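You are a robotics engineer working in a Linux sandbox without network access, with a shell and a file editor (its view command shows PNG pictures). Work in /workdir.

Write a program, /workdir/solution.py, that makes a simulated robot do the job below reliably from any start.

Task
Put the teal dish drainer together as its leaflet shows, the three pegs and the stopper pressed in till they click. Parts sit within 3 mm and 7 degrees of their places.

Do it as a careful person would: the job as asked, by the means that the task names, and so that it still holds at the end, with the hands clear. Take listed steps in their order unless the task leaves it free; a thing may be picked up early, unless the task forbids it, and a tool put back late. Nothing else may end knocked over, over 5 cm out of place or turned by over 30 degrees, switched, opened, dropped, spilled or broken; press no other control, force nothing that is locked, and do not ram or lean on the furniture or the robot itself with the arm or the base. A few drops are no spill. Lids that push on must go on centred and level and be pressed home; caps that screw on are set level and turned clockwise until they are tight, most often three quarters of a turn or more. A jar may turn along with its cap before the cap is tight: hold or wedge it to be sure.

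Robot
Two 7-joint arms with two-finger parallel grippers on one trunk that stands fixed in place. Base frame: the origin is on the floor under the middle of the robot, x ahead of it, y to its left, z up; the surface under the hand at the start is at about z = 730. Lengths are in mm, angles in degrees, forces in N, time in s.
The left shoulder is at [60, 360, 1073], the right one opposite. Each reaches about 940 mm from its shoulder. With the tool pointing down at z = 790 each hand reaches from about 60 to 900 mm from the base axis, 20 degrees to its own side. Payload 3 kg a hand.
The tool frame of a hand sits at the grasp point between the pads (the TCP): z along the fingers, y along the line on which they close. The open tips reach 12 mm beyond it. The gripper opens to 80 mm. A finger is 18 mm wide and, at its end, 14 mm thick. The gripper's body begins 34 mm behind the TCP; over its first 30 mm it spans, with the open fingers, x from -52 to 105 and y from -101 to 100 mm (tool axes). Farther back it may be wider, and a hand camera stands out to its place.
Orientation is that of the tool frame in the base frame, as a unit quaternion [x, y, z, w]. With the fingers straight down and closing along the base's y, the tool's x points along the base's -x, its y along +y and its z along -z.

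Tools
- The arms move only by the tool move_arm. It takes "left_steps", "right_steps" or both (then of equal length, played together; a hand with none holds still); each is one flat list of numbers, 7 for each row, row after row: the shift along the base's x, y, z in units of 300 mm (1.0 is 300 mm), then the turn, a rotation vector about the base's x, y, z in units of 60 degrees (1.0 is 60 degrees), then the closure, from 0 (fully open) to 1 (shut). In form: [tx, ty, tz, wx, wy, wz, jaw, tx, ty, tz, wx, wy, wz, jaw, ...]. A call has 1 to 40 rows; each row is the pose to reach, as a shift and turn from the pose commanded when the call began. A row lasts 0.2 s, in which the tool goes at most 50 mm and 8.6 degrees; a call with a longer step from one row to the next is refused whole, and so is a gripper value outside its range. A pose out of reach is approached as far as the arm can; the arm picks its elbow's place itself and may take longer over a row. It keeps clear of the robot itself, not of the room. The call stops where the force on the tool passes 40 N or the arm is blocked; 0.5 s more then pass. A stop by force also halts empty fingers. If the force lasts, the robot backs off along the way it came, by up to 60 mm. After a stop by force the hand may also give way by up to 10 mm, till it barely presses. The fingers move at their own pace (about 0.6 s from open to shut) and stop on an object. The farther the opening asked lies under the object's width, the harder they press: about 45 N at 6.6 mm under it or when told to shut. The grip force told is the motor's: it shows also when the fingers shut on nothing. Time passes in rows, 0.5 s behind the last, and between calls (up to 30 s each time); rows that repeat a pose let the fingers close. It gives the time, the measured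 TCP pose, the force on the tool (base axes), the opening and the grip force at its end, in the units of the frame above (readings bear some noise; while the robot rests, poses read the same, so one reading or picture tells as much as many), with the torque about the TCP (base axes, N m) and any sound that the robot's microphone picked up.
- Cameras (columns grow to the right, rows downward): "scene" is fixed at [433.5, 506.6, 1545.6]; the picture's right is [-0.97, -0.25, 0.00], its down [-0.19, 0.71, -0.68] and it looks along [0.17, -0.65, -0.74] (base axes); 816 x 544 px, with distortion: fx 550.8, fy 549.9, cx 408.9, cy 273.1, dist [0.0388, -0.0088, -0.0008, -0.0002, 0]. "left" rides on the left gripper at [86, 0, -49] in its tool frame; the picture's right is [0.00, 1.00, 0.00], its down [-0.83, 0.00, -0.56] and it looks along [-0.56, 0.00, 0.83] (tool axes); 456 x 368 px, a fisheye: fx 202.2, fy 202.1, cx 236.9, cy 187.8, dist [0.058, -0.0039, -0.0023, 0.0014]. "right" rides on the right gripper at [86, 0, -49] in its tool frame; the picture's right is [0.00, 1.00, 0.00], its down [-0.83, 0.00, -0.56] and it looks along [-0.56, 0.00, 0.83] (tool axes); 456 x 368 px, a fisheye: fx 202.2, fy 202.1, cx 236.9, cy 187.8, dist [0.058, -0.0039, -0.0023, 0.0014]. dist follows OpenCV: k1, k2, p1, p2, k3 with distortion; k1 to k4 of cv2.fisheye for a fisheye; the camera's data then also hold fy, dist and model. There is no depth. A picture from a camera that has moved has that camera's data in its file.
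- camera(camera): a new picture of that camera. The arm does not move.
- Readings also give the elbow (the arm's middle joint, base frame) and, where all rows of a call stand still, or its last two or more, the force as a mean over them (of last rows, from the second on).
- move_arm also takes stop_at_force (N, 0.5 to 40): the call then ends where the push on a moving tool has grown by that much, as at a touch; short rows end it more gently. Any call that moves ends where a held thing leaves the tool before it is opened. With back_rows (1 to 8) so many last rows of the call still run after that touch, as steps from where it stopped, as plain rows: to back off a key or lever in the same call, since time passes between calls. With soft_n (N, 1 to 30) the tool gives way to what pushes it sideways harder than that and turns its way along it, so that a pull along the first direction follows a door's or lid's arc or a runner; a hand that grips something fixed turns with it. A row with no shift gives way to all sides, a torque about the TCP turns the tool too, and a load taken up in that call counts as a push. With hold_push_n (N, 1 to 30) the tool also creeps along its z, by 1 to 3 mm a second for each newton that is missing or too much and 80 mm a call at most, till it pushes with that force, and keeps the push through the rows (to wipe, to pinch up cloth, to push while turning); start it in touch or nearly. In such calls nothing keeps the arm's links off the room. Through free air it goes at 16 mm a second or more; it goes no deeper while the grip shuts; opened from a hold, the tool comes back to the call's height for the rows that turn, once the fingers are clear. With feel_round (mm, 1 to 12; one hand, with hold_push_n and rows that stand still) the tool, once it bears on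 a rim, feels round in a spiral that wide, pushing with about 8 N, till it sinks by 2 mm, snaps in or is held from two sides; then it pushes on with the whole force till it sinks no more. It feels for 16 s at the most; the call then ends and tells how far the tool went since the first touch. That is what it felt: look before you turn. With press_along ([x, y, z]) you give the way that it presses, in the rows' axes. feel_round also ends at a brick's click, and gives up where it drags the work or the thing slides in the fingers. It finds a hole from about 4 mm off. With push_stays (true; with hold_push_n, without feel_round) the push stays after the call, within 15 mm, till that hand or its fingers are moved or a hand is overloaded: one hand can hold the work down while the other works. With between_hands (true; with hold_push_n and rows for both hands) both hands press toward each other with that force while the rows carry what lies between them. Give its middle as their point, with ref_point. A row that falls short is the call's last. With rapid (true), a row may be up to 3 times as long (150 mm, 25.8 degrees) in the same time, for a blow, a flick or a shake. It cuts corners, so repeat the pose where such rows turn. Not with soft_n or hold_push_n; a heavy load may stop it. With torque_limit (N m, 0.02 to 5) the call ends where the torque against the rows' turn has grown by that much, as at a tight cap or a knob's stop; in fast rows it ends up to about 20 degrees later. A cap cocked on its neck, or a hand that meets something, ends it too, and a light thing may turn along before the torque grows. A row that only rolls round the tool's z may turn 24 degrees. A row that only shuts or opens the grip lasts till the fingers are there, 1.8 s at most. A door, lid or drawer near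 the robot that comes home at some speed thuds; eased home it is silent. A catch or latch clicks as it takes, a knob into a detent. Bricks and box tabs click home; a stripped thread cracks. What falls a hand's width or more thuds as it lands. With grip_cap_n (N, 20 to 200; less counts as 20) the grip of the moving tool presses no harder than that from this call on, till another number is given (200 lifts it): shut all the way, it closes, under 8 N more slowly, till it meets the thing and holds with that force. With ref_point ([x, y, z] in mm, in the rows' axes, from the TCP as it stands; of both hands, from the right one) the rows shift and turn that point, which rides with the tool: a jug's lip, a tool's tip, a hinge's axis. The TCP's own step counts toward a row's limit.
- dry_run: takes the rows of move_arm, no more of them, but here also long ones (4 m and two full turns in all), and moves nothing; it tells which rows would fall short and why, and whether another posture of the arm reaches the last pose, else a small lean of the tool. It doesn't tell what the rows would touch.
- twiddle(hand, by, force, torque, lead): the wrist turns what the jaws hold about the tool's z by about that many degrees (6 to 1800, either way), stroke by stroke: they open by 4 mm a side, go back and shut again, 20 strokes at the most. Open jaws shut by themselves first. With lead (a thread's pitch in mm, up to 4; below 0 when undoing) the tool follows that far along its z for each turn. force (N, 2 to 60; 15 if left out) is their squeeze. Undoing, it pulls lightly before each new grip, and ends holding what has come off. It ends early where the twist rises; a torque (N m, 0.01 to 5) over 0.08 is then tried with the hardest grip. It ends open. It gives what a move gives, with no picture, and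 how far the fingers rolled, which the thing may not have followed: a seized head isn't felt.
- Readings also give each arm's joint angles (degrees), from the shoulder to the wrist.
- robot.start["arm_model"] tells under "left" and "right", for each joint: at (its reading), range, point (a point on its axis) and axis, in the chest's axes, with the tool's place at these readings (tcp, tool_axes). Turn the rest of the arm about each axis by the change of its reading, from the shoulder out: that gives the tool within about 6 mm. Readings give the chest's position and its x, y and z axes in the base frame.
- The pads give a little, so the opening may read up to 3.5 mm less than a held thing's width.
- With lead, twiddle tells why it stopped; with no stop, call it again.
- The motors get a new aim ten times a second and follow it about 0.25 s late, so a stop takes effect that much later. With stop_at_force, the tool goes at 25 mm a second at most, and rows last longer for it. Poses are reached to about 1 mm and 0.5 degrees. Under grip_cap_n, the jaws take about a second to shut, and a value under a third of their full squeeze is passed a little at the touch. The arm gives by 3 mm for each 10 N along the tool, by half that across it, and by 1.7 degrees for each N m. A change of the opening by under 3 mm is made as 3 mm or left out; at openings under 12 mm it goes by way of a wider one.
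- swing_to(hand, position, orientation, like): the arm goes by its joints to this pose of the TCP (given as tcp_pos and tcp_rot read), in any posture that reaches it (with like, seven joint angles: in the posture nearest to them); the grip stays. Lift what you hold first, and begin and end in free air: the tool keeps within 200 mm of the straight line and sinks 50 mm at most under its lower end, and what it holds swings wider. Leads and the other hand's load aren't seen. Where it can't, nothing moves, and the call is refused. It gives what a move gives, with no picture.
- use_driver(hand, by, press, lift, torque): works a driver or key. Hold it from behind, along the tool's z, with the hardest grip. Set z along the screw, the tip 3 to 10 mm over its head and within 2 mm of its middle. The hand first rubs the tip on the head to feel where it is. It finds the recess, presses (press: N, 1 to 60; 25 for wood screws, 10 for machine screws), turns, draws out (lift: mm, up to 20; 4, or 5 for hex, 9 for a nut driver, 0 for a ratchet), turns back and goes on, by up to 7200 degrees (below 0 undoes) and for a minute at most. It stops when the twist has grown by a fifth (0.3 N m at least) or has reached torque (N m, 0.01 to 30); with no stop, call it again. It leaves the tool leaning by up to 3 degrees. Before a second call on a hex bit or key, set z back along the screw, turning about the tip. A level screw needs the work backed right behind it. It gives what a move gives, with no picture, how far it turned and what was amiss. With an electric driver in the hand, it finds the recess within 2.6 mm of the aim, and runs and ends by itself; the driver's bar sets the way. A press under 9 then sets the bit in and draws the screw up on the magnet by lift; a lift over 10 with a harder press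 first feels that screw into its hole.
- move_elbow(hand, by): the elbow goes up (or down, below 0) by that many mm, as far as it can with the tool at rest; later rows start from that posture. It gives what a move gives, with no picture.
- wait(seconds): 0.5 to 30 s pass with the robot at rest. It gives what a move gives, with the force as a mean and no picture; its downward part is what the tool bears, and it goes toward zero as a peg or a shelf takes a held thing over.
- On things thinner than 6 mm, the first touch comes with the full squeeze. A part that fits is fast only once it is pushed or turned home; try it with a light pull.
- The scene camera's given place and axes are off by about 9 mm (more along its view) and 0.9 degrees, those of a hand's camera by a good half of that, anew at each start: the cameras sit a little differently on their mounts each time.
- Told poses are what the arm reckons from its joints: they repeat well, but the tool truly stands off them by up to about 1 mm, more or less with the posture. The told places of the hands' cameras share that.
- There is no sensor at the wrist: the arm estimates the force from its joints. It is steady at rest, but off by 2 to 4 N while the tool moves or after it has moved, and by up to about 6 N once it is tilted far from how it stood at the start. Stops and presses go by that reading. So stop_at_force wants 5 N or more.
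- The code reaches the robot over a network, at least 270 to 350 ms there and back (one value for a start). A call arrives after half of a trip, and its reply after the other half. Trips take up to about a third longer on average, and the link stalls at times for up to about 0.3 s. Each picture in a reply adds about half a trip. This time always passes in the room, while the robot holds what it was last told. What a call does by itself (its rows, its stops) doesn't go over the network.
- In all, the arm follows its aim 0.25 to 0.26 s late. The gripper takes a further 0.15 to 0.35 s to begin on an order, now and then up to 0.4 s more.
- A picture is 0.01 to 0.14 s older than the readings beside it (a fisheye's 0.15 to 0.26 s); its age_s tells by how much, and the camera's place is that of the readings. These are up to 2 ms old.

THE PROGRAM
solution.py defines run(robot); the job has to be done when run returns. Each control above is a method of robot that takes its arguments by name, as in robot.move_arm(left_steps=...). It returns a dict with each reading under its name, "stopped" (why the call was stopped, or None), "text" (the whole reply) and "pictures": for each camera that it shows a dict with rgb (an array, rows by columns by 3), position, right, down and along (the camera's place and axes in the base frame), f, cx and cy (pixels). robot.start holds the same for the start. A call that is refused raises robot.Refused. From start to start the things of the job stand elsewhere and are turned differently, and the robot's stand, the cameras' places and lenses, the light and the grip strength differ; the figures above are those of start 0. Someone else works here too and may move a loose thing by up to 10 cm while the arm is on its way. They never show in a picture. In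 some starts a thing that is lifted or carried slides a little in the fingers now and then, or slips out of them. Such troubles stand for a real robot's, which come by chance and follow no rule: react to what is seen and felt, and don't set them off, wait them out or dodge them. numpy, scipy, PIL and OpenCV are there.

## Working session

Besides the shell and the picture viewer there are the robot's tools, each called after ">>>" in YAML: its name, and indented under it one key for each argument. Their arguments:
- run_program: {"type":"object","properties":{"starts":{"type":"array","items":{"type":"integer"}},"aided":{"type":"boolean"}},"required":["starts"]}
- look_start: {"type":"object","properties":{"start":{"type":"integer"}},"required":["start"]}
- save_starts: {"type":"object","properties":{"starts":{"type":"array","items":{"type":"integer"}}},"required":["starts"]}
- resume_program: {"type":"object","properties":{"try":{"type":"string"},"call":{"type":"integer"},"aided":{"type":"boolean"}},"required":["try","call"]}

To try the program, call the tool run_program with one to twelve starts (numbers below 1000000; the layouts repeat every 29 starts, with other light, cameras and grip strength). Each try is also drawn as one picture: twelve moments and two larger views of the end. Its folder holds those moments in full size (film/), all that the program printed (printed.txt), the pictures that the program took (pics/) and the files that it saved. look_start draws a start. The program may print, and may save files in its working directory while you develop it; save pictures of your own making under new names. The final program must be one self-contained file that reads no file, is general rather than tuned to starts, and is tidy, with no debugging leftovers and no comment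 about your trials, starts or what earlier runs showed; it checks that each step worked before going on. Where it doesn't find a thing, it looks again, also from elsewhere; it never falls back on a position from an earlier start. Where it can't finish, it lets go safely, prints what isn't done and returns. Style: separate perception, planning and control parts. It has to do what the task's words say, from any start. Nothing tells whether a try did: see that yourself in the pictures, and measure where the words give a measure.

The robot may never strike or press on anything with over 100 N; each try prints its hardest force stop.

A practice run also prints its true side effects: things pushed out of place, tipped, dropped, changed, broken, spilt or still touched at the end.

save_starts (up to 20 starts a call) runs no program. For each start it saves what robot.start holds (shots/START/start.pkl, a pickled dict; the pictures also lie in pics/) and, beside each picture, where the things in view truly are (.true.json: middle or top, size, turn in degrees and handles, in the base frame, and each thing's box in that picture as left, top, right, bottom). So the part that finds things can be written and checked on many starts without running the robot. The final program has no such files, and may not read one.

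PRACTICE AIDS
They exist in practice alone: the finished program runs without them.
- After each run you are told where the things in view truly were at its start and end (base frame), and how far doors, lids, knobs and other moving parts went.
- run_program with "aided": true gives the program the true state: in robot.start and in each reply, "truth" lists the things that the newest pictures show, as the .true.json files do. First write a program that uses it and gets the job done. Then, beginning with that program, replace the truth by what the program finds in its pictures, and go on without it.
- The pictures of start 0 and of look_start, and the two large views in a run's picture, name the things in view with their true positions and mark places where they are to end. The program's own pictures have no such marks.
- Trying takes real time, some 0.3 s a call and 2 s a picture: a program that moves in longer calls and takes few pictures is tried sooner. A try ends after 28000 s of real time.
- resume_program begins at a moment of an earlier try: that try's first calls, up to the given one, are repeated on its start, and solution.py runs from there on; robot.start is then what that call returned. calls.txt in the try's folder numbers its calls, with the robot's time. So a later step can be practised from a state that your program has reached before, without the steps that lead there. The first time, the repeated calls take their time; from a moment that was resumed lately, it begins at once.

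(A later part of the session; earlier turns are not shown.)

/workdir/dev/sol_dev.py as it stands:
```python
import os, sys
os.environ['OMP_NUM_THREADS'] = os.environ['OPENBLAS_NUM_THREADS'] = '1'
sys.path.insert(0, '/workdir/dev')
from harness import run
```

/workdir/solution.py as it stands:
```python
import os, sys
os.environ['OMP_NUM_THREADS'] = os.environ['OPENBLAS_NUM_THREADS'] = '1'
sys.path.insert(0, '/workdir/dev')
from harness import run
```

```bash
cd /workdir && grep -h "DROPPED" runs/028_start305/dbg.txt; python3 dev/summ.py 028 305; python3 dev/summ.py 029 311 313 316 | cut -c1-2500
```

```text
  53   145s NOTE DROPPED stopper at [563.2 -57.5 880.8]
028_start305  |41 sto r3.0 @52 heard thud @53 NOTE DROPPED stopper at [563.2 -57.5 880.8] @53 PRINT Looking again, as it was dropped for a test. @160 NOTE find stopper [0.79, 0.74, 0.77] [535.  -40.4 737.3] [  4.1  -1.4 -29.3] @166 NOTE thumb 6.8 False  [0. 0. 0.] [0. 0. 0.] @167 PRINT Looking again, as the stopper did not click. @276 NOTE find stopper [0.78, 0.78, 0.8] [535.6 -41.  761.3] [179.3   0.3  -8.1] |278 RES l6.3 @285 PRINT Looking again, as the fingers did not close on the stopper. @372 NOTE find stopper [0.84, 0.81, 0.78] [534.2 -41.  736.8] [  0.4   0.  -29.6] @378 NOTE thumb 6.9 False  [0. 0. 0.] [0. 0. 0.] @379 PRINT Looking again, as the stopper did not click. @486 NOTE find stopper [0.78, 0.73, 0.79] [534.9 -40.7 760.8] [177.9  -0.2  -4.7] |488 RES r6.2 @491 stopper 0.52 [0.4 0.5 0. ] @495 PRINT Looking again, as the fingers did not close on the stopper. @594 NOTE find stopper [0.79, 0.78, 0.71] [534.1 -41.5 736.8] [ -3.2  -2.5 -29.7] @600 NOTE thumb 6.8 False  [0. 0. 0.] [0. 0. 0.] @601 PRINT Looking again, as the stopper did not click. @688 NOTE find stopper [0.77, 0.77, 0.7] [533.6 -40.  736.7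] [  2.5   0.5 -29.4] @694 NOTE thumb 7.1 False  [0. 0. 0.] [0. 0. 0.] @695 PRINT Looking again, as the stopper did not click. @696 PRINT Not built in: stopper @696 cpu 324 mem 470 

029_start311  placed 0.67 div [-0.7 0.3 2.4] [-1.1 -1.3 -0.6] |45 rai l8.0 @52 STOP stopped in row 5 (left hand): the held thing left the tool; the commanded pose is now @52 PRINT Looking again, as a part slipped out of the left hand. placed 0.68 div [ 0. -0.3 2.1] [-1.3 -1.3 -0.4] |96 rai l8.0 t-0.2 p-0.3 |123 DRA l5.3 |135 rai l3.3 @142 STOP stopped in row 5 (left hand): the held thing left the tool; the commanded pose is now @142 PRINT Looking again, as a part slipped out of the left hand. |186 rai l3.5 @194 STOP stopped in row 4 (left hand): the held thing left the tool; the commanded pose is now @194 PRINT Looking again, as a part slipped out of the left hand. placed 0.64 div [ 0. -0.1 2.2] [1. 0.6 0.3] placed 0.80 rai [-0.2 -1.2 -0.6] [-2.4 -0. 0.2] |238 rai l3.0 t-0.2 p-0.3 |264 div l2.9 @273 NOTE DROPPED divider at [632.8 270.4 836.5] @273 PRINT Looking again, as it was dropped for a test. @348 NOTE find divider [0.81, 0.35] [787.8 308.5 736.8] [  0.2  -0.5 104. ] |349 div l2.9 t-0.2 p-0.5 |375 div l3.4 t-0.5 p-0.5 |399 div l3.1 t-0.2 p-0.2 |423 div l3.4 t-0.5 p-0.5 |449 div l3.1 @455 STOP stopped in row 5 (left hand): the held thing left the tool; the commanded pose is now @455 PRINT Looking again, as a part slipped out of the left hand. @456 PRINT Not built in: divider, peg, peg, peg, brush pot, cutlery cup, partition @456 cpu 160 mem 420 

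029_start313  |45 rai l4.9 @48 rail 0.23 [ 2.5 -3.9 0. ] @48 PRINT Looking again, as the rail is not where it was. |92 rai l6.9 t0.2 p0.2 |121 DRA l2.5 |135 rai l3.0 @144 heard thud @145 NOTE DROPPED rail at [757.4 128.3 861.2] @145 PRINT Looking again, as it was dropped for a test. |189 rai l2.9 t0.4 p0.4 |215 div l2.8 t-0.1 p-0.1 |239 div l3.4 t-0.4 p-0.4 |265 div l3.4 t0.1 p-0.3 |291 div l3.4 @302 NOTE DROPPED divider at [477.8   9.3 849.5] @302 PRINT Looking again, as it was dropped for a test. placed 0.58 rai [ 0.2 0.4 -1.2] [0.9 0.4 0.3] @423 NOTE find divider [0.66, 0.28] [478.3   9.5 740.4] [ -0.2  -0.3 101.4] |424 div l3.0 t-0.2 p-0.2 |450 peg r2.5 t1.9 p1.6 |475 peg r2.6 t2.0 p1.7 |500 peg r3.2 t2.5 p2.1 |528 bru r2.5 t0.1 p-0.0 |554 cut r2.7 @561 heard thud @561 STOP stopped in row 7 (right hand): the held thing left the tool; the commanded pose is no @561 PRINT Looking again, as a part slipped out of the right hand. @685 NOTE find cutlery cup [0.64] [ 583.7 -103.9  779.7] [ 69.7 -82.1  46.8] |687 RES l5.6 @700 NOTE meet (0.43, 0.42) [4.1 2.4 0.1] [ 0.8 -1.4  0.6] weak0.52 t7.3 weak0.5 t8.7 weak0.5 t0.2 p0.2 placed 0.48 cut [1.5 0. 0.1] [-0. -0.3 -0.3] |737 par r3.1 @746 NOTE DROPPED partition at [ 652.4 -284.6  901.8] @746 PRINT Looking again, as it was dropped for a test. placed 0.40 cut [0.8 0.7 0.3] [ 0.8 -1.4 0.5] placed 0.59 div [-1. 0.7 -0.2] [ 0.6 1.3 -0.9] @841 NOTE find cutlery cup [0.4, 0.46, 0.71] [648.4  70.3 821.5] [114.9 138.5   0. ] @852 NOTE find partition [0.03, 0.03, 0.73, 0.7] [ 652.  -285.3  735.9] [-0.3 -0.5 88.4] @907 NOTE find stopper [0.7] [ 758.5 -357.3  730.5] [   4.6    2.4 -125.4] |909 RES r2.0 @923 NOTE meet (0.61, 0.5) [-0.9  0.7  0. ] [0.  0.4 1.7] @931 PRINT Looking again, as the left arm did not get through: it fell short. @949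 PRINT Looking again, as there is no place to put the cutlery cup down. @967 PRINT Looking again, as there is no place to put the cutlery cup down. @985 PRINT Looking again, as there is no place to put the cutlery cup down. @1003 PRINT Looking again, as there is no place to put the cutlery cup down. @1021 PRINT The hands are not clear, as there is no place to put the cutlery cup down. @1021 PRINT Not built in: cutlery cup, partition @1021 cpu 368 mem 495 

029_start316  |47 rai l3.8 @56 heard thud @57 NOTE DROPPED rail at [735.6 126.5 875.7] @57 PRINT Looking again, as it was dropped for a test. |101 rai l7.6 @106 PRINT Looking again, as the left hand met something on its way to the rail. |150 rai l6.9 t-0.2 p-0.2 |175 DRA l2.2 |187 rai l2.7 t-0.4 p-0.4 |212 div l3.4 t-0.6 p-0.5 |236 div l3.9 t-0.4 p-0.5 |261 div l3.9 t-0.5 p-0.5 |285 div l4.7 t-0.3 p-0.3 |309 div l3.6 @318 NOTE DROPPED divider at [723.  324.5 835.8] @318 PRINT Looking again, as it was dropped for a test. @409 NOTE find divider [0.06] [674.8  93.2 736.7] [-24.5 -10.    6. ] @409 PRINT Looking again, as no divider is to be seen. @503 NOTE find divider [0.28] [719.  337.1 832. ] [ 131.2 -105.2   19.9] @503 PRINT Looking again, as no divider is to be seen. @597 NOTE find divider [0.09, 0.03, 0.43] [742.4 318.1 742.7] [ -1.2 -24.1 -80.1] |598 div l4.7 @601 divider 0.28 [-5.1 0.2 0. ] @601 PRINT Looking again, as the divider is not where it was. @698 NOTE find divider [0.3] [716.4 349.7 829.6] [ 124.6 -107.7   27.2] @698 PRINT Looking again, as no divider is to be seen. @790 NOTE find divider [0.37] [727.2 352.9 757.9] [ 29.2 -44.9 104.6] @790 PRINT Looking again, as no divider is to be seen. @790 PRINT Not built in: divider, peg, peg, peg, brush pot, cutlery cup, partition @790 cpu 328 mem 470 
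```

```bash
cd /workdir && python3 - <<'EOF'
P=eval(open('dev/drops_029.txt').read())
del P[314]
P[305]={'steps':[0],('stopper',1):1.0}
open('dev/drops.txt','w').write(repr(P)); open('dev/drops_030.txt','w').write(repr(P))
EOF
cp dev/sol_dev.py solution.py
```

```text
(no output)
```

>>> run_program:
  starts: [305,310,311,312,313,315,316,317,318]
  aided: true

```text
start 305: the program ran to its end; ended at 2256 s after 860 calls; force stops 2, the hardest at 40 N; side effects: dr bung is still touched; picture: runs/030_start305/film.png
truly, at the start (base frame, mm): drainer base middle [475.0, 78.0, 740.0], turned -29.0 degrees; bamboo rail middle [772.0, 148.0, 739.0], turned 103.0 degrees; bamboo rail middle [847.0, 235.0, 739.0], turned -89.0 degrees; plate divider middle [625.0, 336.0, 778.0], turned -89.0 degrees; plate divider middle [665.0, 336.0, 778.0], turned -89.0 degrees; plate divider middle [705.0, 337.0, 778.0], turned -89.0 degrees; plate divider middle [745.0, 338.0, 778.0], turned -89.0 degrees; plate divider middle [785.0, 338.0, 778.0], turned -89.0 degrees; cutlery cup middle [597.0, -257.0, 772.0], turned 110.0 degrees; cup partition middle [691.0, -178.0, 786.0], turned -99.0 degrees; brush pot middle [708.0, -262.0, 760.0], turned -161.0 degrees; glass peg middle [830.0, 22.0, 783.0], turned -92.0 degrees; glass peg middle [828.0, -23.0, 783.0], turned -92.0 degrees; glass peg middle [826.0, -68.0, 783.0], turned -92.0 degrees; drain stopper middle [788.0, -205.0, 739.0], turned 135.0 degrees; divider block middle [705.0, 337.0, 741.0], turned -89.0 degrees
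truly, at the end (base frame, mm): drainer base middle [475.0, 78.0, 740.0], turned -29.0 degrees; bamboo rail middle [772.0, 148.0, 739.0], turned 103.0 degrees; bamboo rail middle [847.0, 235.0, 739.0], turned -89.0 degrees; plate divider middle [625.0, 336.0, 778.0], turned -89.0 degrees; plate divider middle [665.0, 336.0, 778.0], turned -89.0 degrees; plate divider middle [705.0, 337.0, 778.0], turned -89.0 degrees; plate divider middle [745.0, 338.0, 778.0], turned -89.0 degrees; plate divider middle [785.0, 338.0, 778.0], turned -89.0 degrees; cutlery cup middle [597.0, -257.0, 772.0], turned 110.0 degrees; cup partition middle [691.0, -178.0, 786.0], turned -99.0 degrees; brush pot middle [708.0, -262.0, 760.0], turned -161.0 degrees; glass peg middle [830.0, 22.0, 783.0], turned -92.0 degrees; glass peg middle [828.0, -23.0, 783.0], turned -92.0 degrees; glass peg middle [826.0, -68.0, 783.0], turned -92.0 degrees; drain stopper middle [448.0, 430.0, 1048.0], turned -62.0 degrees; valve cover middle [570.0, -405.0, 749.0], turned -90.0 degrees
53 145s Looking again, as it was dropped for a test.
204 526s Looking again, as the fingers did not close on the stopper.
326 850s Looking again, as the fingers did not close on the stopper.
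425 1121s Looking again, as the fingers did not close on the stopper.
590 1539s Looking again, as the fingers did not close on the stopper.
757 1962s Looking again, as the fingers did not close on the stopper.
854 2242s Looking again, as the fingers did not close on the stopper.
859 2255s Looking again, as it found no way there; nothing moved.
860 2255s The hands are not clear, as it found no way there; nothing moved.
860 2255s Not built in: stopper

start 310: the program ran to its end; ended at 2836 s after 1111 calls; force stops 0; side effects: none; picture: runs/030_start310/film.png
truly, at the start (base frame, mm): drainer base middle [655.0, 4.0, 740.0], turned -90.0 degrees; bamboo rail middle [798.0, 58.0, 739.0], turned -90.0 degrees; bamboo rail middle [836.0, 73.0, 739.0], turned -89.0 degrees; plate divider middle [684.0, 263.0, 778.0], turned -85.0 degrees; plate divider middle [723.0, 266.0, 778.0], turned -85.0 degrees; plate divider middle [763.0, 270.0, 778.0], turned -85.0 degrees; plate divider middle [803.0, 273.0, 778.0], turned -85.0 degrees; plate divider middle [843.0, 277.0, 778.0], turned -85.0 degrees; cutlery cup middle [470.0, 3.0, 772.0], turned 97.0 degrees; cup partition middle [680.0, -223.0, 786.0], turned -96.0 degrees; brush pot middle [470.0, -101.0, 760.0], turned 145.0 degrees; glass peg middle [843.0, -88.0, 783.0], turned -101.0 degrees; glass peg middle [834.0, -132.0, 783.0], turned -101.0 degrees; glass peg middle [825.0, -177.0, 783.0], turned -101.0 degrees; drain stopper middle [549.0, -188.0, 739.0], turned 152.0 degrees; slotted block middle [680.0, -223.0, 743.0], turned -96.0 degrees
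truly, at the end (base frame, mm): drainer base middle [655.0, 4.0, 740.0], turned -90.0 degrees; bamboo rail middle [726.0, 57.0, 746.0], turned -89.0 degrees; bamboo rail middle [646.0, 56.0, 746.0], turned -89.0 degrees; plate divider middle [686.0, 113.0, 781.0], turned 1.0 degrees; plate divider middle [686.0, 85.0, 781.0], turned 1.0 degrees; plate divider middle [686.0, 57.0, 781.0], turned 1.0 degrees; plate divider middle [687.0, 29.0, 781.0], turned 1.0 degrees; plate divider middle [686.0, 1.0, 781.0], turned 1.0 degrees; cutlery cup middle [713.0, -96.0, 779.0], turned 90.0 degrees; cup partition middle [714.0, -96.0, 791.0], turned 90.0 degrees; brush pot middle [637.0, -97.0, 767.0], turned -90.0 degrees; glass peg middle [589.0, -28.0, 785.0], turned -105.0 degrees; glass peg middle [588.0, 44.0, 785.0], turned -104.0 degrees; glass peg middle [588.0, 116.0, 785.0], turned -106.0 degrees; drain stopper middle [549.0, -188.0, 739.0], turned 152.0 degrees; valve cover middle [570.0, -455.0, 749.0], turned -90.0 degrees
75 204s Looking again, as it was dropped for a test.
224 568s Looking again, as it was dropped for a test.
415 1045s Looking again, as it was dropped for a test.
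597 1524s Looking again, as a part slipped out of the right hand.
804 2035s Looking again, as it was dropped for a test.
805 2039s Looking again, as a part slipped out of the right hand.
864 2202s Looking again, as a part slipped out of the right hand.
960 2455s Looking again, as a part slipped out of the left hand.
1111 2836s The drainer is together.

start 311: the program ran to its end; ended at 2525 s after 1024 calls; force stops 0; side effects: none; picture: runs/030_start311/film.png
truly, at the start (base frame, mm): drainer base middle [585.0, 13.0, 740.0], turned 1.0 degrees; bamboo rail middle [896.0, 338.0, 739.0], turned -89.0 degrees; bamboo rail middle [847.0, 73.0, 739.0], turned -58.0 degrees; plate divider middle [632.0, 271.0, 778.0], turned -76.0 degrees; plate divider middle [671.0, 280.0, 778.0], turned -76.0 degrees; plate divider middle [710.0, 290.0, 778.0], turned -76.0 degrees; plate divider middle [748.0, 299.0, 778.0], turned -76.0 degrees; plate divider middle [787.0, 309.0, 778.0], turned -76.0 degrees; cutlery cup middle [562.0, -217.0, 772.0], turned -119.0 degrees; cup partition middle [694.0, -220.0, 786.0], turned -54.0 degrees; brush pot middle [885.0, -291.0, 760.0], turned 125.0 degrees; glass peg middle [786.0, -80.0, 783.0], turned -78.0 degrees; glass peg middle [795.0, -124.0, 783.0], turned -78.0 degrees; glass peg middle [805.0, -168.0, 783.0], turned -78.0 degrees; drain stopper middle [702.0, -317.0, 739.0], turned -143.0 degrees; divider block middle [710.0, 290.0, 741.0], turned -76.0 degrees
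truly, at the end (base frame, mm): drainer base middle [585.0, 13.0, 740.0], turned 1.0 degrees; bamboo rail middle [534.0, 4.0, 746.0], turned -179.0 degrees; bamboo rail middle [532.0, 84.0, 746.0], turned 1.0 degrees; plate divider middle [478.0, 42.0, 781.0], turned 92.0 degrees; plate divider middle [505.0, 43.0, 781.0], turned -89.0 degrees; plate divider middle [533.0, 44.0, 781.0], turned -88.0 degrees; plate divider middle [589.0, 45.0, 781.0], turned -88.0 degrees; plate divider middle [561.0, 45.0, 781.0], turned -89.0 degrees; cutlery cup middle [685.0, 73.0, 779.0], turned -179.0 degrees; cup partition middle [684.0, 73.0, 791.0], turned 1.0 degrees; brush pot middle [686.0, -3.0, 767.0], turned 140.0 degrees; glass peg middle [619.0, -53.0, 785.0], turned 160.0 degrees; glass peg middle [547.0, -54.0, 785.0], turned -74.0 degrees; glass peg middle [475.0, -55.0, 785.0], turned -74.0 degrees; drain stopper middle [702.0, -317.0, 739.0], turned -143.0 degrees; valve cover middle [620.0, -455.0, 749.0], turned -90.0 degrees
120 297s Looking again, as it was dropped for a test.
296 733s Looking again, as it was dropped for a test.
445 1089s Looking again, as the divider is not where it was.
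680 1670s Looking again, as it was dropped for a test.
889 2200s Looking again, as it was dropped for a test.
1024 2525s The drainer is together.

start 312: the program ran to its end; ended at 3044 s after 1195 calls; force stops 0; side effects: none; picture: runs/030_start312/film.png
truly, at the start (base frame, mm): drainer base middle [625.0, -36.0, 740.0], turned -87.0 degrees; bamboo rail middle [778.0, 65.0, 739.0], turned -84.0 degrees; bamboo rail middle [838.0, 55.0, 739.0], turned 81.0 degrees; plate divider middle [455.0, 208.0, 778.0], turned -77.0 degrees; plate divider middle [494.0, 217.0, 778.0], turned -77.0 degrees; plate divider middle [533.0, 225.0, 778.0], turned -77.0 degrees; plate divider middle [572.0, 234.0, 778.0], turned -77.0 degrees; plate divider middle [611.0, 243.0, 778.0], turned -77.0 degrees; cutlery cup middle [501.0, -320.0, 772.0], turned -170.0 degrees; cup partition middle [711.0, -331.0, 786.0], turned -92.0 degrees; brush pot middle [675.0, -423.0, 760.0], turned -169.0 degrees; glass peg middle [843.0, -142.0, 783.0], turned -93.0 degrees; glass peg middle [840.0, -187.0, 783.0], turned -93.0 degrees; glass peg middle [838.0, -231.0, 783.0], turned -93.0 degrees; drain stopper middle [731.0, -237.0, 739.0], turned -102.0 degrees; divider block middle [533.0, 225.0, 741.0], turned -77.0 degrees
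truly, at the end (base frame, mm): drainer base middle [626.0, -36.0, 740.0], turned -87.0 degrees; bamboo rail middle [695.0, 19.0, 746.0], turned -87.0 degrees; bamboo rail middle [616.0, 15.0, 746.0], turned 93.0 degrees; plate divider middle [659.0, -40.0, 782.0], turned -177.0 degrees; plate divider middle [658.0, -11.0, 782.0], turned 3.0 degrees; plate divider middle [656.0, 16.0, 782.0], turned 3.0 degrees; plate divider middle [655.0, 44.0, 782.0], turned 3.0 degrees; plate divider middle [653.0, 73.0, 782.0], turned 3.0 degrees; cutlery cup middle [501.0, -320.0, 772.0], turned -170.0 degrees; cup partition middle [711.0, -331.0, 786.0], turned -92.0 degrees; brush pot middle [675.0, -423.0, 760.0], turned -169.0 degrees; glass peg middle [842.0, -142.0, 783.0], turned -93.0 degrees; glass peg middle [476.0, -442.0, 737.0], turned -90.0 degrees; glass peg middle [554.0, 72.0, 785.0], turned -87.0 degrees; drain stopper middle [731.0, -237.0, 739.0], turned -102.0 degrees; valve cover middle [570.0, -505.0, 749.0], turned -90.0 degrees
173 428s Looking again, as it was dropped for a test.
398 995s Looking again, as it was dropped for a test.
503 1270s Looking again, as the fingers did not close on the peg.
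621 1569s Looking again, as the fingers did not close on the peg.
726 1841s Looking again, as the fingers did not close on the peg.
848 2159s Looking again, as the fingers did not close on the peg.
972 2472s Looking again, as the fingers did not close on the peg.
1077 2750s Looking again, as the fingers did not close on the peg.
1194 3041s Looking again, as the fingers did not close on the peg.
1195 3044s Not built in: peg, peg, brush pot, cutlery cup, partition

start 313: the program ran to its end; ended at 1567 s after 620 calls; force stops 0; side effects: none; picture: runs/030_start313/film.png
truly, at the start (base frame, mm): drainer base middle [563.0, -6.0, 740.0], turned 11.0 degrees; bamboo rail middle [783.0, 109.0, 739.0], turned 94.0 degrees; bamboo rail middle [843.0, 178.0, 739.0], turned -96.0 degrees; plate divider middle [561.0, 219.0, 778.0], turned -76.0 degrees; plate divider middle [600.0, 229.0, 778.0], turned -76.0 degrees; plate divider middle [639.0, 238.0, 778.0], turned -76.0 degrees; plate divider middle [678.0, 247.0, 778.0], turned -76.0 degrees; plate divider middle [717.0, 257.0, 778.0], turned -76.0 degrees; cutlery cup middle [553.0, -229.0, 772.0], turned 174.0 degrees; cup partition middle [653.0, -283.0, 786.0], turned -91.0 degrees; brush pot middle [531.0, -376.0, 760.0], turned -153.0 degrees; glass peg middle [796.0, -119.0, 783.0], turned -92.0 degrees; glass peg middle [795.0, -164.0, 783.0], turned -92.0 degrees; glass peg middle [794.0, -209.0, 783.0], turned -92.0 degrees; drain stopper middle [758.0, -357.0, 739.0], turned 142.0 degrees; divider block middle [639.0, 238.0, 741.0], turned -76.0 degrees
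truly, at the end (base frame, mm): drainer base middle [562.0, -6.0, 740.0], turned 11.0 degrees; bamboo rail middle [497.0, 54.0, 746.0], turned 11.0 degrees; bamboo rail middle [512.0, -24.0, 746.0], turned -169.0 degrees; plate divider middle [560.0, 26.0, 781.0], turned -79.0 degrees; plate divider middle [532.0, 20.0, 781.0], turned -79.0 degrees; plate divider middle [504.0, 14.0, 781.0], turned -79.0 degrees; plate divider middle [477.0, 10.0, 781.0], turned -79.0 degrees; plate divider middle [449.0, 4.0, 781.0], turned -78.0 degrees; cutlery cup middle [649.0, 71.0, 779.0], turned -168.0 degrees; cup partition middle [648.0, 71.0, 791.0], turned -168.0 degrees; brush pot middle [664.0, -3.0, 767.0], turned -171.0 degrees; glass peg middle [607.0, -64.0, 785.0], turned -93.0 degrees; glass peg middle [536.0, -79.0, 785.0], turned -93.0 degrees; glass peg middle [466.0, -93.0, 785.0], turned -94.0 degrees; drain stopper middle [758.0, -357.0, 739.0], turned 142.0 degrees; valve cover middle [570.0, -505.0, 749.0], turned -90.0 degrees
96 252s Looking again, as it was dropped for a test.
254 638s Looking again, as it was dropped for a test.
503 1275s Looking again, as it was dropped for a test.
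620 1566s The drainer is together.

start 315: the program ran to its end; ended at 2998 s after 1186 calls; force stops 0; side effects: none; picture: runs/030_start315/film.png
truly, at the start (base frame, mm): drainer base middle [581.0, 27.0, 740.0], turned 172.0 degrees; bamboo rail middle [780.0, 50.0, 739.0], turned -92.0 degrees; bamboo rail middle [834.0, 132.0, 739.0], turned 97.0 degrees; plate divider middle [574.0, 257.0, 778.0], turned -88.0 degrees; plate divider middle [614.0, 258.0, 778.0], turned -88.0 degrees; plate divider middle [654.0, 260.0, 778.0], turned -88.0 degrees; plate divider middle [693.0, 262.0, 778.0], turned -88.0 degrees; plate divider middle [733.0, 263.0, 778.0], turned -88.0 degrees; cutlery cup middle [495.0, -221.0, 772.0], turned 20.0 degrees; cup partition middle [776.0, -338.0, 786.0], turned -121.0 degrees; brush pot middle [621.0, -263.0, 760.0], turned -141.0 degrees; glass peg middle [705.0, -151.0, 783.0], turned -67.0 degrees; glass peg middle [723.0, -193.0, 783.0], turned -67.0 degrees; glass peg middle [740.0, -234.0, 783.0], turned -67.0 degrees; drain stopper middle [876.0, -275.0, 739.0], turned -91.0 degrees; divider block middle [654.0, 260.0, 741.0], turned -88.0 degrees
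truly, at the end (base frame, mm): drainer base middle [582.0, 27.0, 740.0], turned 172.0 degrees; bamboo rail middle [623.0, -51.0, 746.0], turned -8.0 degrees; bamboo rail middle [635.0, 28.0, 746.0], turned 172.0 degrees; plate divider middle [657.0, -15.0, 782.0], turned -98.0 degrees; plate divider middle [629.0, -12.0, 782.0], turned -98.0 degrees; plate divider middle [601.0, -8.0, 782.0], turned -98.0 degrees; plate divider middle [610.0, 170.0, 746.0], turned 172.0 degrees; plate divider middle [574.0, -4.0, 782.0], turned -98.0 degrees; cutlery cup middle [495.0, -221.0, 772.0], turned 20.0 degrees; cup partition middle [776.0, -338.0, 786.0], turned -121.0 degrees; brush pot middle [621.0, -263.0, 760.0], turned -141.0 degrees; glass peg middle [705.0, -151.0, 783.0], turned -67.0 degrees; glass peg middle [723.0, -193.0, 783.0], turned -67.0 degrees; glass peg middle [740.0, -234.0, 783.0], turned -67.0 degrees; drain stopper middle [876.0, -275.0, 739.0], turned -91.0 degrees; valve cover middle [570.0, -505.0, 749.0], turned -90.0 degrees
142 342s Looking again, as it was dropped for a test.
320 791s Looking again, as the divider is not where it was.
453 1125s Looking again, as no hand can get at the divider.
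558 1365s Looking again, as no hand can get at the divider.
663 1638s Looking again, as no hand can get at the divider.
768 1911s Looking again, as no hand can get at the divider.
872 2184s Looking again, as no hand can get at the divider.
977 2459s Looking again, as no hand can get at the divider.
1082 2732s Looking again, as no hand can get at the divider.
1186 2998s Looking again, as no hand can get at the divider.
1186 2998s Not built in: divider, peg, peg, peg, brush pot, cutlery cup, partition

start 316: the program ran to its end; ended at 2576 s after 975 calls; force stops 0; side effects: none; picture: runs/030_start316/film.png
truly, at the start (base frame, mm): drainer base middle [628.0, 39.0, 740.0], turned -83.0 degrees; bamboo rail middle [778.0, 154.0, 739.0], turned 91.0 degrees; bamboo rail middle [835.0, 114.0, 739.0], turned -89.0 degrees; plate divider middle [567.0, 287.0, 778.0], turned -76.0 degrees; plate divider middle [606.0, 296.0, 778.0], turned -76.0 degrees; plate divider middle [645.0, 306.0, 778.0], turned -76.0 degrees; plate divider middle [684.0, 315.0, 778.0], turned -76.0 degrees; plate divider middle [722.0, 325.0, 778.0], turned -76.0 degrees; cutlery cup middle [501.0, -198.0, 772.0], turned 43.0 degrees; cup partition middle [710.0, -255.0, 786.0], turned -110.0 degrees; brush pot middle [622.0, -179.0, 760.0], turned -53.0 degrees; glass peg middle [817.0, -83.0, 783.0], turned -103.0 degrees; glass peg middle [807.0, -127.0, 783.0], turned -103.0 degrees; glass peg middle [796.0, -171.0, 783.0], turned -103.0 degrees; drain stopper middle [770.0, -337.0, 739.0], turned 19.0 degrees; slotted block middle [710.0, -255.0, 743.0], turned -110.0 degrees
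truly, at the end (base frame, mm): drainer base middle [628.0, 39.0, 740.0], turned -83.0 degrees; bamboo rail middle [693.0, 100.0, 746.0], turned 97.0 degrees; bamboo rail middle [614.0, 90.0, 746.0], turned -83.0 degrees; plate divider middle [647.0, 151.0, 781.0], turned 7.0 degrees; plate divider middle [650.0, 123.0, 781.0], turned 7.0 degrees; plate divider middle [654.0, 96.0, 781.0], turned 7.0 degrees; plate divider middle [656.0, 68.0, 781.0], turned 7.0 degrees; plate divider middle [660.0, 40.0, 781.0], turned 7.0 degrees; cutlery cup middle [698.0, -52.0, 779.0], turned 97.0 degrees; cup partition middle [681.0, -202.0, 735.0], turned 163.0 degrees; brush pot middle [624.0, -63.0, 767.0], turned -1.0 degrees; glass peg middle [567.0, -1.0, 785.0], turned -98.0 degrees; glass peg middle [558.0, 70.0, 785.0], turned -98.0 degrees; glass peg middle [549.0, 142.0, 785.0], turned -98.0 degrees; drain stopper middle [770.0, -337.0, 739.0], turned 19.0 degrees; valve cover middle [570.0, -455.0, 749.0], turned -90.0 degrees
57 151s Looking again, as it was dropped for a test.
290 703s Looking again, as it was dropped for a test.
566 1383s Looking again, as it was dropped for a test.
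640 1562s Looking again, as no hand can get at the partition.
702 1740s Looking again, as no hand can get at the partition.
754 1907s Looking again, as no hand can get at the partition.
807 2069s Looking again, as no hand can get at the partition.
870 2256s Looking again, as no hand can get at the partition.
922 2416s Looking again, as no hand can get at the partition.
975 2576s Looking again, as no hand can get at the partition.
975 2576s Not built in: partition

start 317: the program ran to its end; ended at 4086 s after 1584 calls; force stops 2, the hardest at 40 N; side effects: none; picture: runs/030_start317/film.png
truly, at the start (base frame, mm): drainer base middle [552.0, -96.0, 740.0], turned -30.0 degrees; bamboo rail middle [778.0, 35.0, 739.0], turned -101.0 degrees; bamboo rail middle [842.0, 65.0, 739.0], turned -94.0 degrees; plate divider middle [616.0, 235.0, 778.0], turned -87.0 degrees; plate divider middle [656.0, 237.0, 778.0], turned -87.0 degrees; plate divider middle [696.0, 239.0, 778.0], turned -87.0 degrees; plate divider middle [736.0, 241.0, 778.0], turned -87.0 degrees; plate divider middle [776.0, 243.0, 778.0], turned -87.0 degrees; cutlery cup middle [604.0, -327.0, 772.0], turned 119.0 degrees; cup partition middle [777.0, -336.0, 786.0], turned -89.0 degrees; brush pot middle [510.0, -331.0, 760.0], turned 158.0 degrees; glass peg middle [813.0, -98.0, 783.0], turned -105.0 degrees; glass peg middle [801.0, -142.0, 783.0], turned -105.0 degrees; glass peg middle [790.0, -185.0, 783.0], turned -105.0 degrees; drain stopper middle [708.0, -360.0, 739.0], turned -133.0 degrees; divider block middle [696.0, 239.0, 741.0], turned -87.0 degrees
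truly, at the end (base frame, mm): drainer base middle [552.0, -96.0, 740.0], turned -30.0 degrees; bamboo rail middle [541.0, -8.0, 746.0], turned -30.0 degrees; bamboo rail middle [502.0, -78.0, 746.0], turned -29.0 degrees; plate divider middle [472.0, -16.0, 781.0], turned -119.0 degrees; plate divider middle [497.0, -29.0, 781.0], turned -119.0 degrees; plate divider middle [521.0, -43.0, 781.0], turned 61.0 degrees; plate divider middle [546.0, -57.0, 781.0], turned -119.0 degrees; plate divider middle [570.0, -70.0, 781.0], turned -119.0 degrees; cutlery cup middle [667.0, -94.0, 779.0], turned 151.0 degrees; cup partition middle [667.0, -94.0, 791.0], turned -29.0 degrees; brush pot middle [630.0, -161.0, 767.0], turned 158.0 degrees; glass peg middle [547.0, -170.0, 785.0], turned -39.0 degrees; glass peg middle [484.0, -134.0, 785.0], turned -105.0 degrees; glass peg middle [422.0, -99.0, 785.0], turned -104.0 degrees; drain stopper middle [708.0, -360.0, 739.0], turned -133.0 degrees; valve cover middle [570.0, -505.0, 749.0], turned -90.0 degrees
170 420s Looking again, as it was dropped for a test.
277 730s Looking again, as the divider is not where it was.
532 1382s Looking again, as it was dropped for a test.
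626 1632s Looking again, as the fingers did not close on the peg.
721 1882s Looking again, as the fingers did not close on the peg.
825 2158s Looking again, as the fingers did not close on the peg.
919 2415s Looking again, as the fingers did not close on the peg.
1014 2675s Looking again, as the fingers did not close on the peg.
1107 2914s Looking again, as the fingers did not close on the peg.
1278 3351s Looking again, as it was dropped for a test.
1279 3352s Looking again, as a part slipped out of the right hand.
1420 3706s Looking again, as the cutlery cup does not lie in the right hand as it should.
1584 4086s The drainer is together.

start 318: the program ran to its end; ended at 2543 s after 1016 calls; force stops 1, the hardest at 40 N; side effects: dr wall is still touched; picture: runs/030_start318/film.png
truly, at the start (base frame, mm): drainer base middle [640.0, 20.0, 740.0], turned -90.0 degrees; bamboo rail middle [778.0, 153.0, 739.0], turned -89.0 degrees; bamboo rail middle [818.0, 129.0, 739.0], turned -90.0 degrees; plate divider middle [493.0, 291.0, 778.0], turned -105.0 degrees; plate divider middle [532.0, 280.0, 778.0], turned -105.0 degrees; plate divider middle [571.0, 270.0, 778.0], turned -105.0 degrees; plate divider middle [609.0, 259.0, 778.0], turned -105.0 degrees; plate divider middle [648.0, 249.0, 778.0], turned -105.0 degrees; cutlery cup middle [544.0, -240.0, 772.0], turned 113.0 degrees; cup partition middle [686.0, -229.0, 786.0], turned -50.0 degrees; brush pot middle [912.0, -266.0, 760.0], turned -59.0 degrees; glass peg middle [828.0, -74.0, 783.0], turned -94.0 degrees; glass peg middle [825.0, -119.0, 783.0], turned -94.0 degrees; glass peg middle [822.0, -164.0, 783.0], turned -94.0 degrees; drain stopper middle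 [609.0, -170.0, 739.0], turned 127.0 degrees; divider block middle [571.0, 270.0, 741.0], turned -105.0 degrees
truly, at the end (base frame, mm): drainer base middle [640.0, 24.0, 740.0], turned -89.0 degrees; bamboo rail middle [712.0, 76.0, 746.0], turned -89.0 degrees; bamboo rail middle [632.0, 75.0, 746.0], turned -89.0 degrees; plate divider middle [673.0, 20.0, 781.0], turned -180.0 degrees; plate divider middle [672.0, 47.0, 781.0], turned -179.0 degrees; plate divider middle [672.0, 76.0, 781.0], turned -179.0 degrees; plate divider middle [672.0, 104.0, 781.0], turned -179.0 degrees; plate divider middle [671.0, 131.0, 781.0], turned -180.0 degrees; cutlery cup middle [698.0, -76.0, 779.0], turned 91.0 degrees; cup partition middle [459.0, 431.0, 1038.0], turned -89.0 degrees; brush pot middle [623.0, -77.0, 767.0], turned 16.0 degrees; glass peg middle [574.0, -9.0, 785.0], turned -90.0 degrees; glass peg middle [573.0, 63.0, 785.0], turned -90.0 degrees; glass peg middle [573.0, 135.0, 785.0], turned 110.0 degrees; drain stopper middle [609.0, -170.0, 739.0], turned 127.0 degrees; valve cover middle [570.0, -455.0, 749.0], turned -90.0 degrees
120 294s Looking again, as it was dropped for a test.
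274 688s Looking again, as it was dropped for a test.
451 1133s Looking again, as it was dropped for a test.
558 1409s Looking again, as the fingers did not close on the peg.
823 2059s Looking again, as it was dropped for a test.
899 2240s Looking again, as no partition is to be seen.
1008 2531s Looking again, as the partition does not lie in the left hand as it should.
1011 2541s Looking again, as it found no way there; nothing moved.
1012 2541s Looking again, as it found no way there; nothing moved.
1013 2541s Looking again, as it found no way there; nothing moved.
1014 2541s Looking again, as it found no way there; nothing moved.
1015 2541s Looking again, as it found no way there; nothing moved.
1016 2541s The hands are not clear, as it found no way there; nothing moved.
1016 2541s Not built in: partition
```

```bash
cd /workdir; python3 dev/summ.py 030 312 | cut -c1-2600; cat dev/calls.py; grep -n "plan ('RE" runs/030_start312/dbg.txt | head -3
```

```text
030_start312  |45 rai l4.9 t0.1 p-0.0 |70 DRA l2.8 |84 rai l2.5 t0.1 p0.1 |111 div l3.4 t-0.7 p-0.8 |137 div l4.6 t-0.3 p-0.3 |164 div l4.6 @173 NOTE DROPPED divider at [532.7 225.3 866. ] @173 PRINT Looking again, as it was dropped for a test. @283 NOTE find divider [0.09, 0.83, 0.27] [533.  223.8 736.9] [ -0.6   1.  102.8] |284 div l3.5 t-0.3 p-0.5 |310 div l3.9 t-0.7 p-0.8 |336 div l3.6 t-0.6 p-0.7 |364 peg r4.0 t12.8 p1.9 |389 peg r3.9 @398 NOTE DROPPED peg at [ 840.6 -186.1  835.7] @398 PRINT Looking again, as it was dropped for a test. @409 heard thud @493 NOTE find peg [0.06, 0.06, 0.66] [ 428.7 -429.9  737. ] [-12.3  89.6 -17. ] |496 RES r8.3 @503 PRINT Looking again, as the fingers did not close on the peg. @611 NOTE find peg [0.06, 0.07, 0.83] [ 428.8 -436.2  737. ] [-103.5   41.5 -105.6] |614 RES r8.6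 @621 PRINT Looking again, as the fingers did not close on the peg. @716 NOTE find peg [0.07, 0.08, 0.06, 0.78] [ 428.8 -436.6  737. ] [52.  77.9 48.2] |719 RES r7.0 @726 PRINT Looking again, as the fingers did not close on the peg. @838 NOTE find peg [0.05, 0.06, 0.84] [ 428.9 -438.3  737. ] [51.6 78.3 48.7] |841 RES r7.0 @848 PRINT Looking again, as the fingers did not close on the peg. @962 NOTE find peg [0.06, 0.07, 0.83] [ 428.8 -439.3  737. ] [51.2 78.6 49.2] |965 RES r6.4 @972 PRINT Looking again, as the fingers did not close on the peg. @1067 NOTE find peg [0.07, 0.07, 0.04, 0.76] [ 428.9 -440.2  737. ] [50.9 78.9 49.5] |1070 RES r6.4 @1077 PRINT Looking again, as the fingers did not close on the peg. @1184 NOTE find peg [0.06, 0.06, 0.81] [ 429.1 -441.4  737. ] [50.6 79.2 49.9] |1187 RES r6.4 @1194 PRINT Looking again, as the fingers did not close on the peg. @1195 PRINT Not built in: peg, peg, brush pot, cutlery cup, partition @1195 cpu 626 mem 514 

import sys; from harness import *
run,a,b=sys.argv[1],int(sys.argv[2]),int(sys.argv[3])
for i,(n,k,o) in enumerate(records('runs/'+run)):
    if a<=i<=b and n!='camera':
        if isinstance(o,str): print(i,n,o); continue
        s=[x for x in k if x.endswith('_steps')]
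        if n=='dry_run' or not s: print(i,n,o['text'][:100]); continue
        h=s[0][:-6]; r=np.array(k[s[0]]).reshape(-1,7)
        print(i,h,len(r),'last',r[-1,:3]*300,r[-1,3:6]*60,round(80*(1-r[-1,6])),{x:v for x,v in k.items() if x not in s and x!='press_along'},'->',np.array(o[h+'_tcp_pos']),'F',np.array(o[h+'_wrist_force']),'w',o[h+'_grip_width'],o.get('heard') or '',(o['stopped'] or '')[:60])
159: 496  1222s plan ('RESCUE', 'right', (8.3), 32) [-7.2 -1.9  7. ] [ 11.8 -89.4  11.8]
184: 614  1522s plan ('RESCUE', 'right', (8.6), 32) [ 5.7 -5.7  7. ] [100.8 -41.8 100.8]
209: 719  1793s plan ('RESCUE', 'right', (7.0), 32) [-4.   6.9  7. ] [-46.7 -80.9 -46.7]
```

```bash
cd /workdir && ./py dev/calls.py 030_start312 497 504; ./py dev/calls.py 030_start312 720 727; python3 dev/summ.py 030 317 305 | cut -c1-4200 | sed 's/.*DROPPED peg/DROPPED peg/'
```

```text
497 right 8 last [ -14.9    0.3 -181.2] [-3.7  0.2 -3.1] 32 {} -> [ 435.1 -430.1  869.5] F [-0.7 -2.4 -0.4] w 32.3  
498 right 17 last [  0.6   0.3 -75.5] [ 0.   0.1 -0.3] 32 {'stop_at_force': 7.0} -> [ 436.  -429.2  793.3] F [-1.3 -0.7  0.7] w 32.3  
500 right 7 last [  0.7  -0.1 -27.3] [ 0.4 -0.3 -0.1] 32 {'stop_at_force': 7.0} -> [ 436.7 -429.7  766.1] F [ 0.8 -1.4  0.6] w 32.3  
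501 right 6 last [ -0.    0.4 -24.6] [-0.1  0.1 -0.3] 32 {'stop_at_force': 7.0} -> [ 436.8 -429.2  744.2] F [ 0.7 -2.7  2.5] w 32.3  stopped in row 6 (right hand): the force on the tool changed
502 right 5 last [0. 0. 0.] [0. 0. 0.] 0 {} -> [ 436.9 -429.2  744.2] F [ 0.5 -2.8  2.3] w 12.8  
503 right 5 last [0. 0. 0.] [0. 0. 0.] 32 {} -> [ 436.9 -429.1  744.2] F [ 0.4 -2.6  2.2] w 32.0  
504 right 10 last [ 13.1  -0.9 305.8] [ 3.4 -0.3  3.6] 32 {} -> [ 450.1 -429.8 1050. ] F [ 0.3 -0.7 -0.3] w 32.0  
720 right 8 last [ -14.    -8.1 -181. ] [ 4.7 -0.2 -2.9] 32 {} -> [ 435.2 -438.2  868.9] F [-0.9 -2.7 -1.4] w 32.3  
721 right 16 last [  0.6   0.6 -74.9] [0.2 0.2 0.1] 32 {'stop_at_force': 7.0} -> [ 436.  -437.3  794.4] F [-0.1 -1.5  0.3] w 32.3  
723 right 7 last [  0.1   0.1 -28.4] [-0.2 -0.2  0. ] 32 {'stop_at_force': 7.0} -> [ 436.7 -436.7  765.7] F [ 0.8 -1.8  0.9] w 32.3  
724 right 6 last [ -0.6  -0.5 -23.7] [0.2 0.1 0. ] 32 {'stop_at_force': 7.0} -> [ 436.  -438.1  744.5] F [-0.2 -4.7  1.8] w 32.3  stopped in row 6 (right hand): the force on the tool changed
725 right 5 last [0. 0. 0.] [0. 0. 0.] 0 {} -> [ 436.1 -438.1  744.5] F [ 0.6 -3.8  0.2] w 12.5  
726 right 5 last [0. 0. 0.] [0. 0. 0.] 32 {} -> [ 436.1 -438.1  744.5] F [ 0.7 -3.9  0.1] w 31.7  
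727 right 10 last [ 13.9   8.1 305.5] [-4.5  0.2  2.9] 32 {} -> [ 449.9 -430.5 1049.9] F [ 1.1 -0.2 -0.1] w 31.7  
030_start305  |41 sto r3.0 @52 heard thud @53 NOTE DROPPED stopper at [537.7 -42.  880.5] @53 PRINT Looking again, as it was dropped for a test. @182 NOTE find stopper [0.97] [504.   -4.9 755.5] [ 142.5 -110.    -0. ] |185 RES l4.9 @200 NOTE meet ((0.54), (0.55)) [-0.9 -1.1 -1.5] [-8.1 -0.4  0.5] @204 PRINT Looking again, as the fingers did not close on the stopper. @212 STOP stopped in row 10 (left hand): the force on the tool passed its limit at 40 N (the re @304 NOTE find stopper [1.04] [ 419.9 -112.4  748. ] [ 46.7 173.8   0. ] |307 RES r4.5 @322 NOTE meet ((0.7), (0.41)) [1.6 0.8 0. ] [ 3.6 -2.3 -0.1] @326 PRINT Looking again, as the fingers did not close on the stopper. @336 STOP stopped in row 2 (right hand): the force on the tool passed its limit at 40 N (the re @401 NOTE find stopper [1.02] [ 420.2 -112.2  748. ] [ 46.7 173.8   0. ] |404 RES l4.5 @421 NOTE meet ((0.59), (0.51)) [ 1.2  0.  -2. ] [-4.  -2.3  0.3] @425 PRINT Looking again, as the fingers did not close on the stopper. @568 NOTE find stopper [0.1, 0.15, 1.03] [ 420.5 -112.   748. ] [ 138.1 -115.4    0. ] |571 RES l4.5 @586 NOTE meet ((0.55), (0.5)) [ 0.8  0.6 -1.7] [-3.9 -3.1 -0.1] @590 PRINT Looking again, as the fingers did not close on the stopper. @735 NOTE find stopper [0.11, 1.02] [ 419.8 -111.9  748. ] [179.   18.6   0. ] |738 RES l4.5 @753 NOTE meet ((0.58), (0.6)) [-0.8  0.  -1.3] [ 6.6 -5.8 -0.3] @757 PRINT Looking again, as the fingers did not close on the stopper. @832 NOTE find stopper [1.0] [ 418.9 -111.   748. ] [180.   0.   0.] |835 RES l4.5 @850 NOTE meet ((0.57), (0.58)) [ 1.3  0.5 -2. ] [ 0.2 -4.3 -0.3] @854 PRINT Looking again, as the fingers did not close on the stopper.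 @859 REFUSED swing_to it found no way there; nothing moved @859 PRINT Looking again, as it found no way there; nothing moved. @860 REFUSED swing_to it found no way there; nothing moved @860 PRINT The hands are not clear, as it found no way there; nothing moved. @860 PRINT Not built in: stopper @860 cpu 379 mem 502 

DROPPED peg at [ 600.3 -155.3  924. ] @532 PRINT Looking again, as it was dropped for a test. @616 NOTE find peg [0.59] [ 647.5 -154.9  749.5] [ 79.6 -49.3 -70.3] |619 RES r6.7 @626 PRINT Looking again, as the fingers did not close on the peg. @711 NOTE find peg [0.1, 0.57] [ 647.3 -155.9  749.7] [-21.4 -86.5  43. ] |714 RES r6.6 @721 PRINT Looking again, as the fingers did not close on the peg. @815 NOTE find peg [0.09, 0.03, 0.63] [ 647.8 -156.6  749.3] [ 81.8 -47.3 -76.4] |818 RES r6.5 @825 PRINT Looking again, as the fingers did not close on the peg. @909 NOTE find peg [0.03, 0.61] [ 647.5 -158.3  749.3] [ 81.3 -49.2 -77.9] |912 RES r6.4 @919 PRINT Looking again, as the fingers did not close on the peg. @1004 NOTE find peg [0.55] [ 647.3 -159.7  749.8] [-85.6 -56.8  99.3] |1007 RES r5.1 @1012 STOP stopped in row 8 (right hand): the force on the tool passed its limit at 40 N (the re @1014 PRINT Looking again, as the fingers did not close on the peg. @1097 NOTE find peg [0.09, 0.03, 0.65] [ 647.6 -159.8  748.3] [-84.7 -55.7  99.9] |1100 RES r5.9 @1107 PRINT Looking again, as the fingers did not close on the peg. @1191 NOTE find peg [0.03, 0.59] [ 648.1 -160.4  748.6] [-84.4 -55.5 100.1] |1194 RES r5.7 @1208 NOTE meet (0.64, 0.48) [0.4 0.6 1.9] [ 1.2 -1.  -0.1] t1.8 p1.7 |1240 bru r2.5 t-0.4 p-0.5 |1266 cut r2.7 @1278 NOTE DROPPED cutlery cup at [667.2 -95.8 833. ] @1278 PRINT Looking again, as it was dropped for a test. @1279 STOP stopped in row 2 (right hand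): the held thing left the tool; the commanded pose is no @1279 PRINT Looking again, as a part slipped out of the right hand. @1402 NOTE find cutlery cup [0.71, 0.72] [667.6 -95.2 821.5] [155.5  90.7   0. ] |1405 RES r2.0 @1420 NOTE meet (0.51, 0.58) [-0.2 -1.   1.2] [ 0.1  0.1 -0.4] @1420 PRINT Looking again, as the cutlery cup does not lie in the right hand as it should. |1475 cut l2.5 t0.0 p-0.1 |1500 par r3.0 t76.5 t76.6 t76.0 t0.8 p0.8 placed 0.59 par [ 0.7 -0.5 0.2] [-0.1 -1. -1. ] @1584 PRINT The drainer is together. @1584 cpu 776 mem 483 
```

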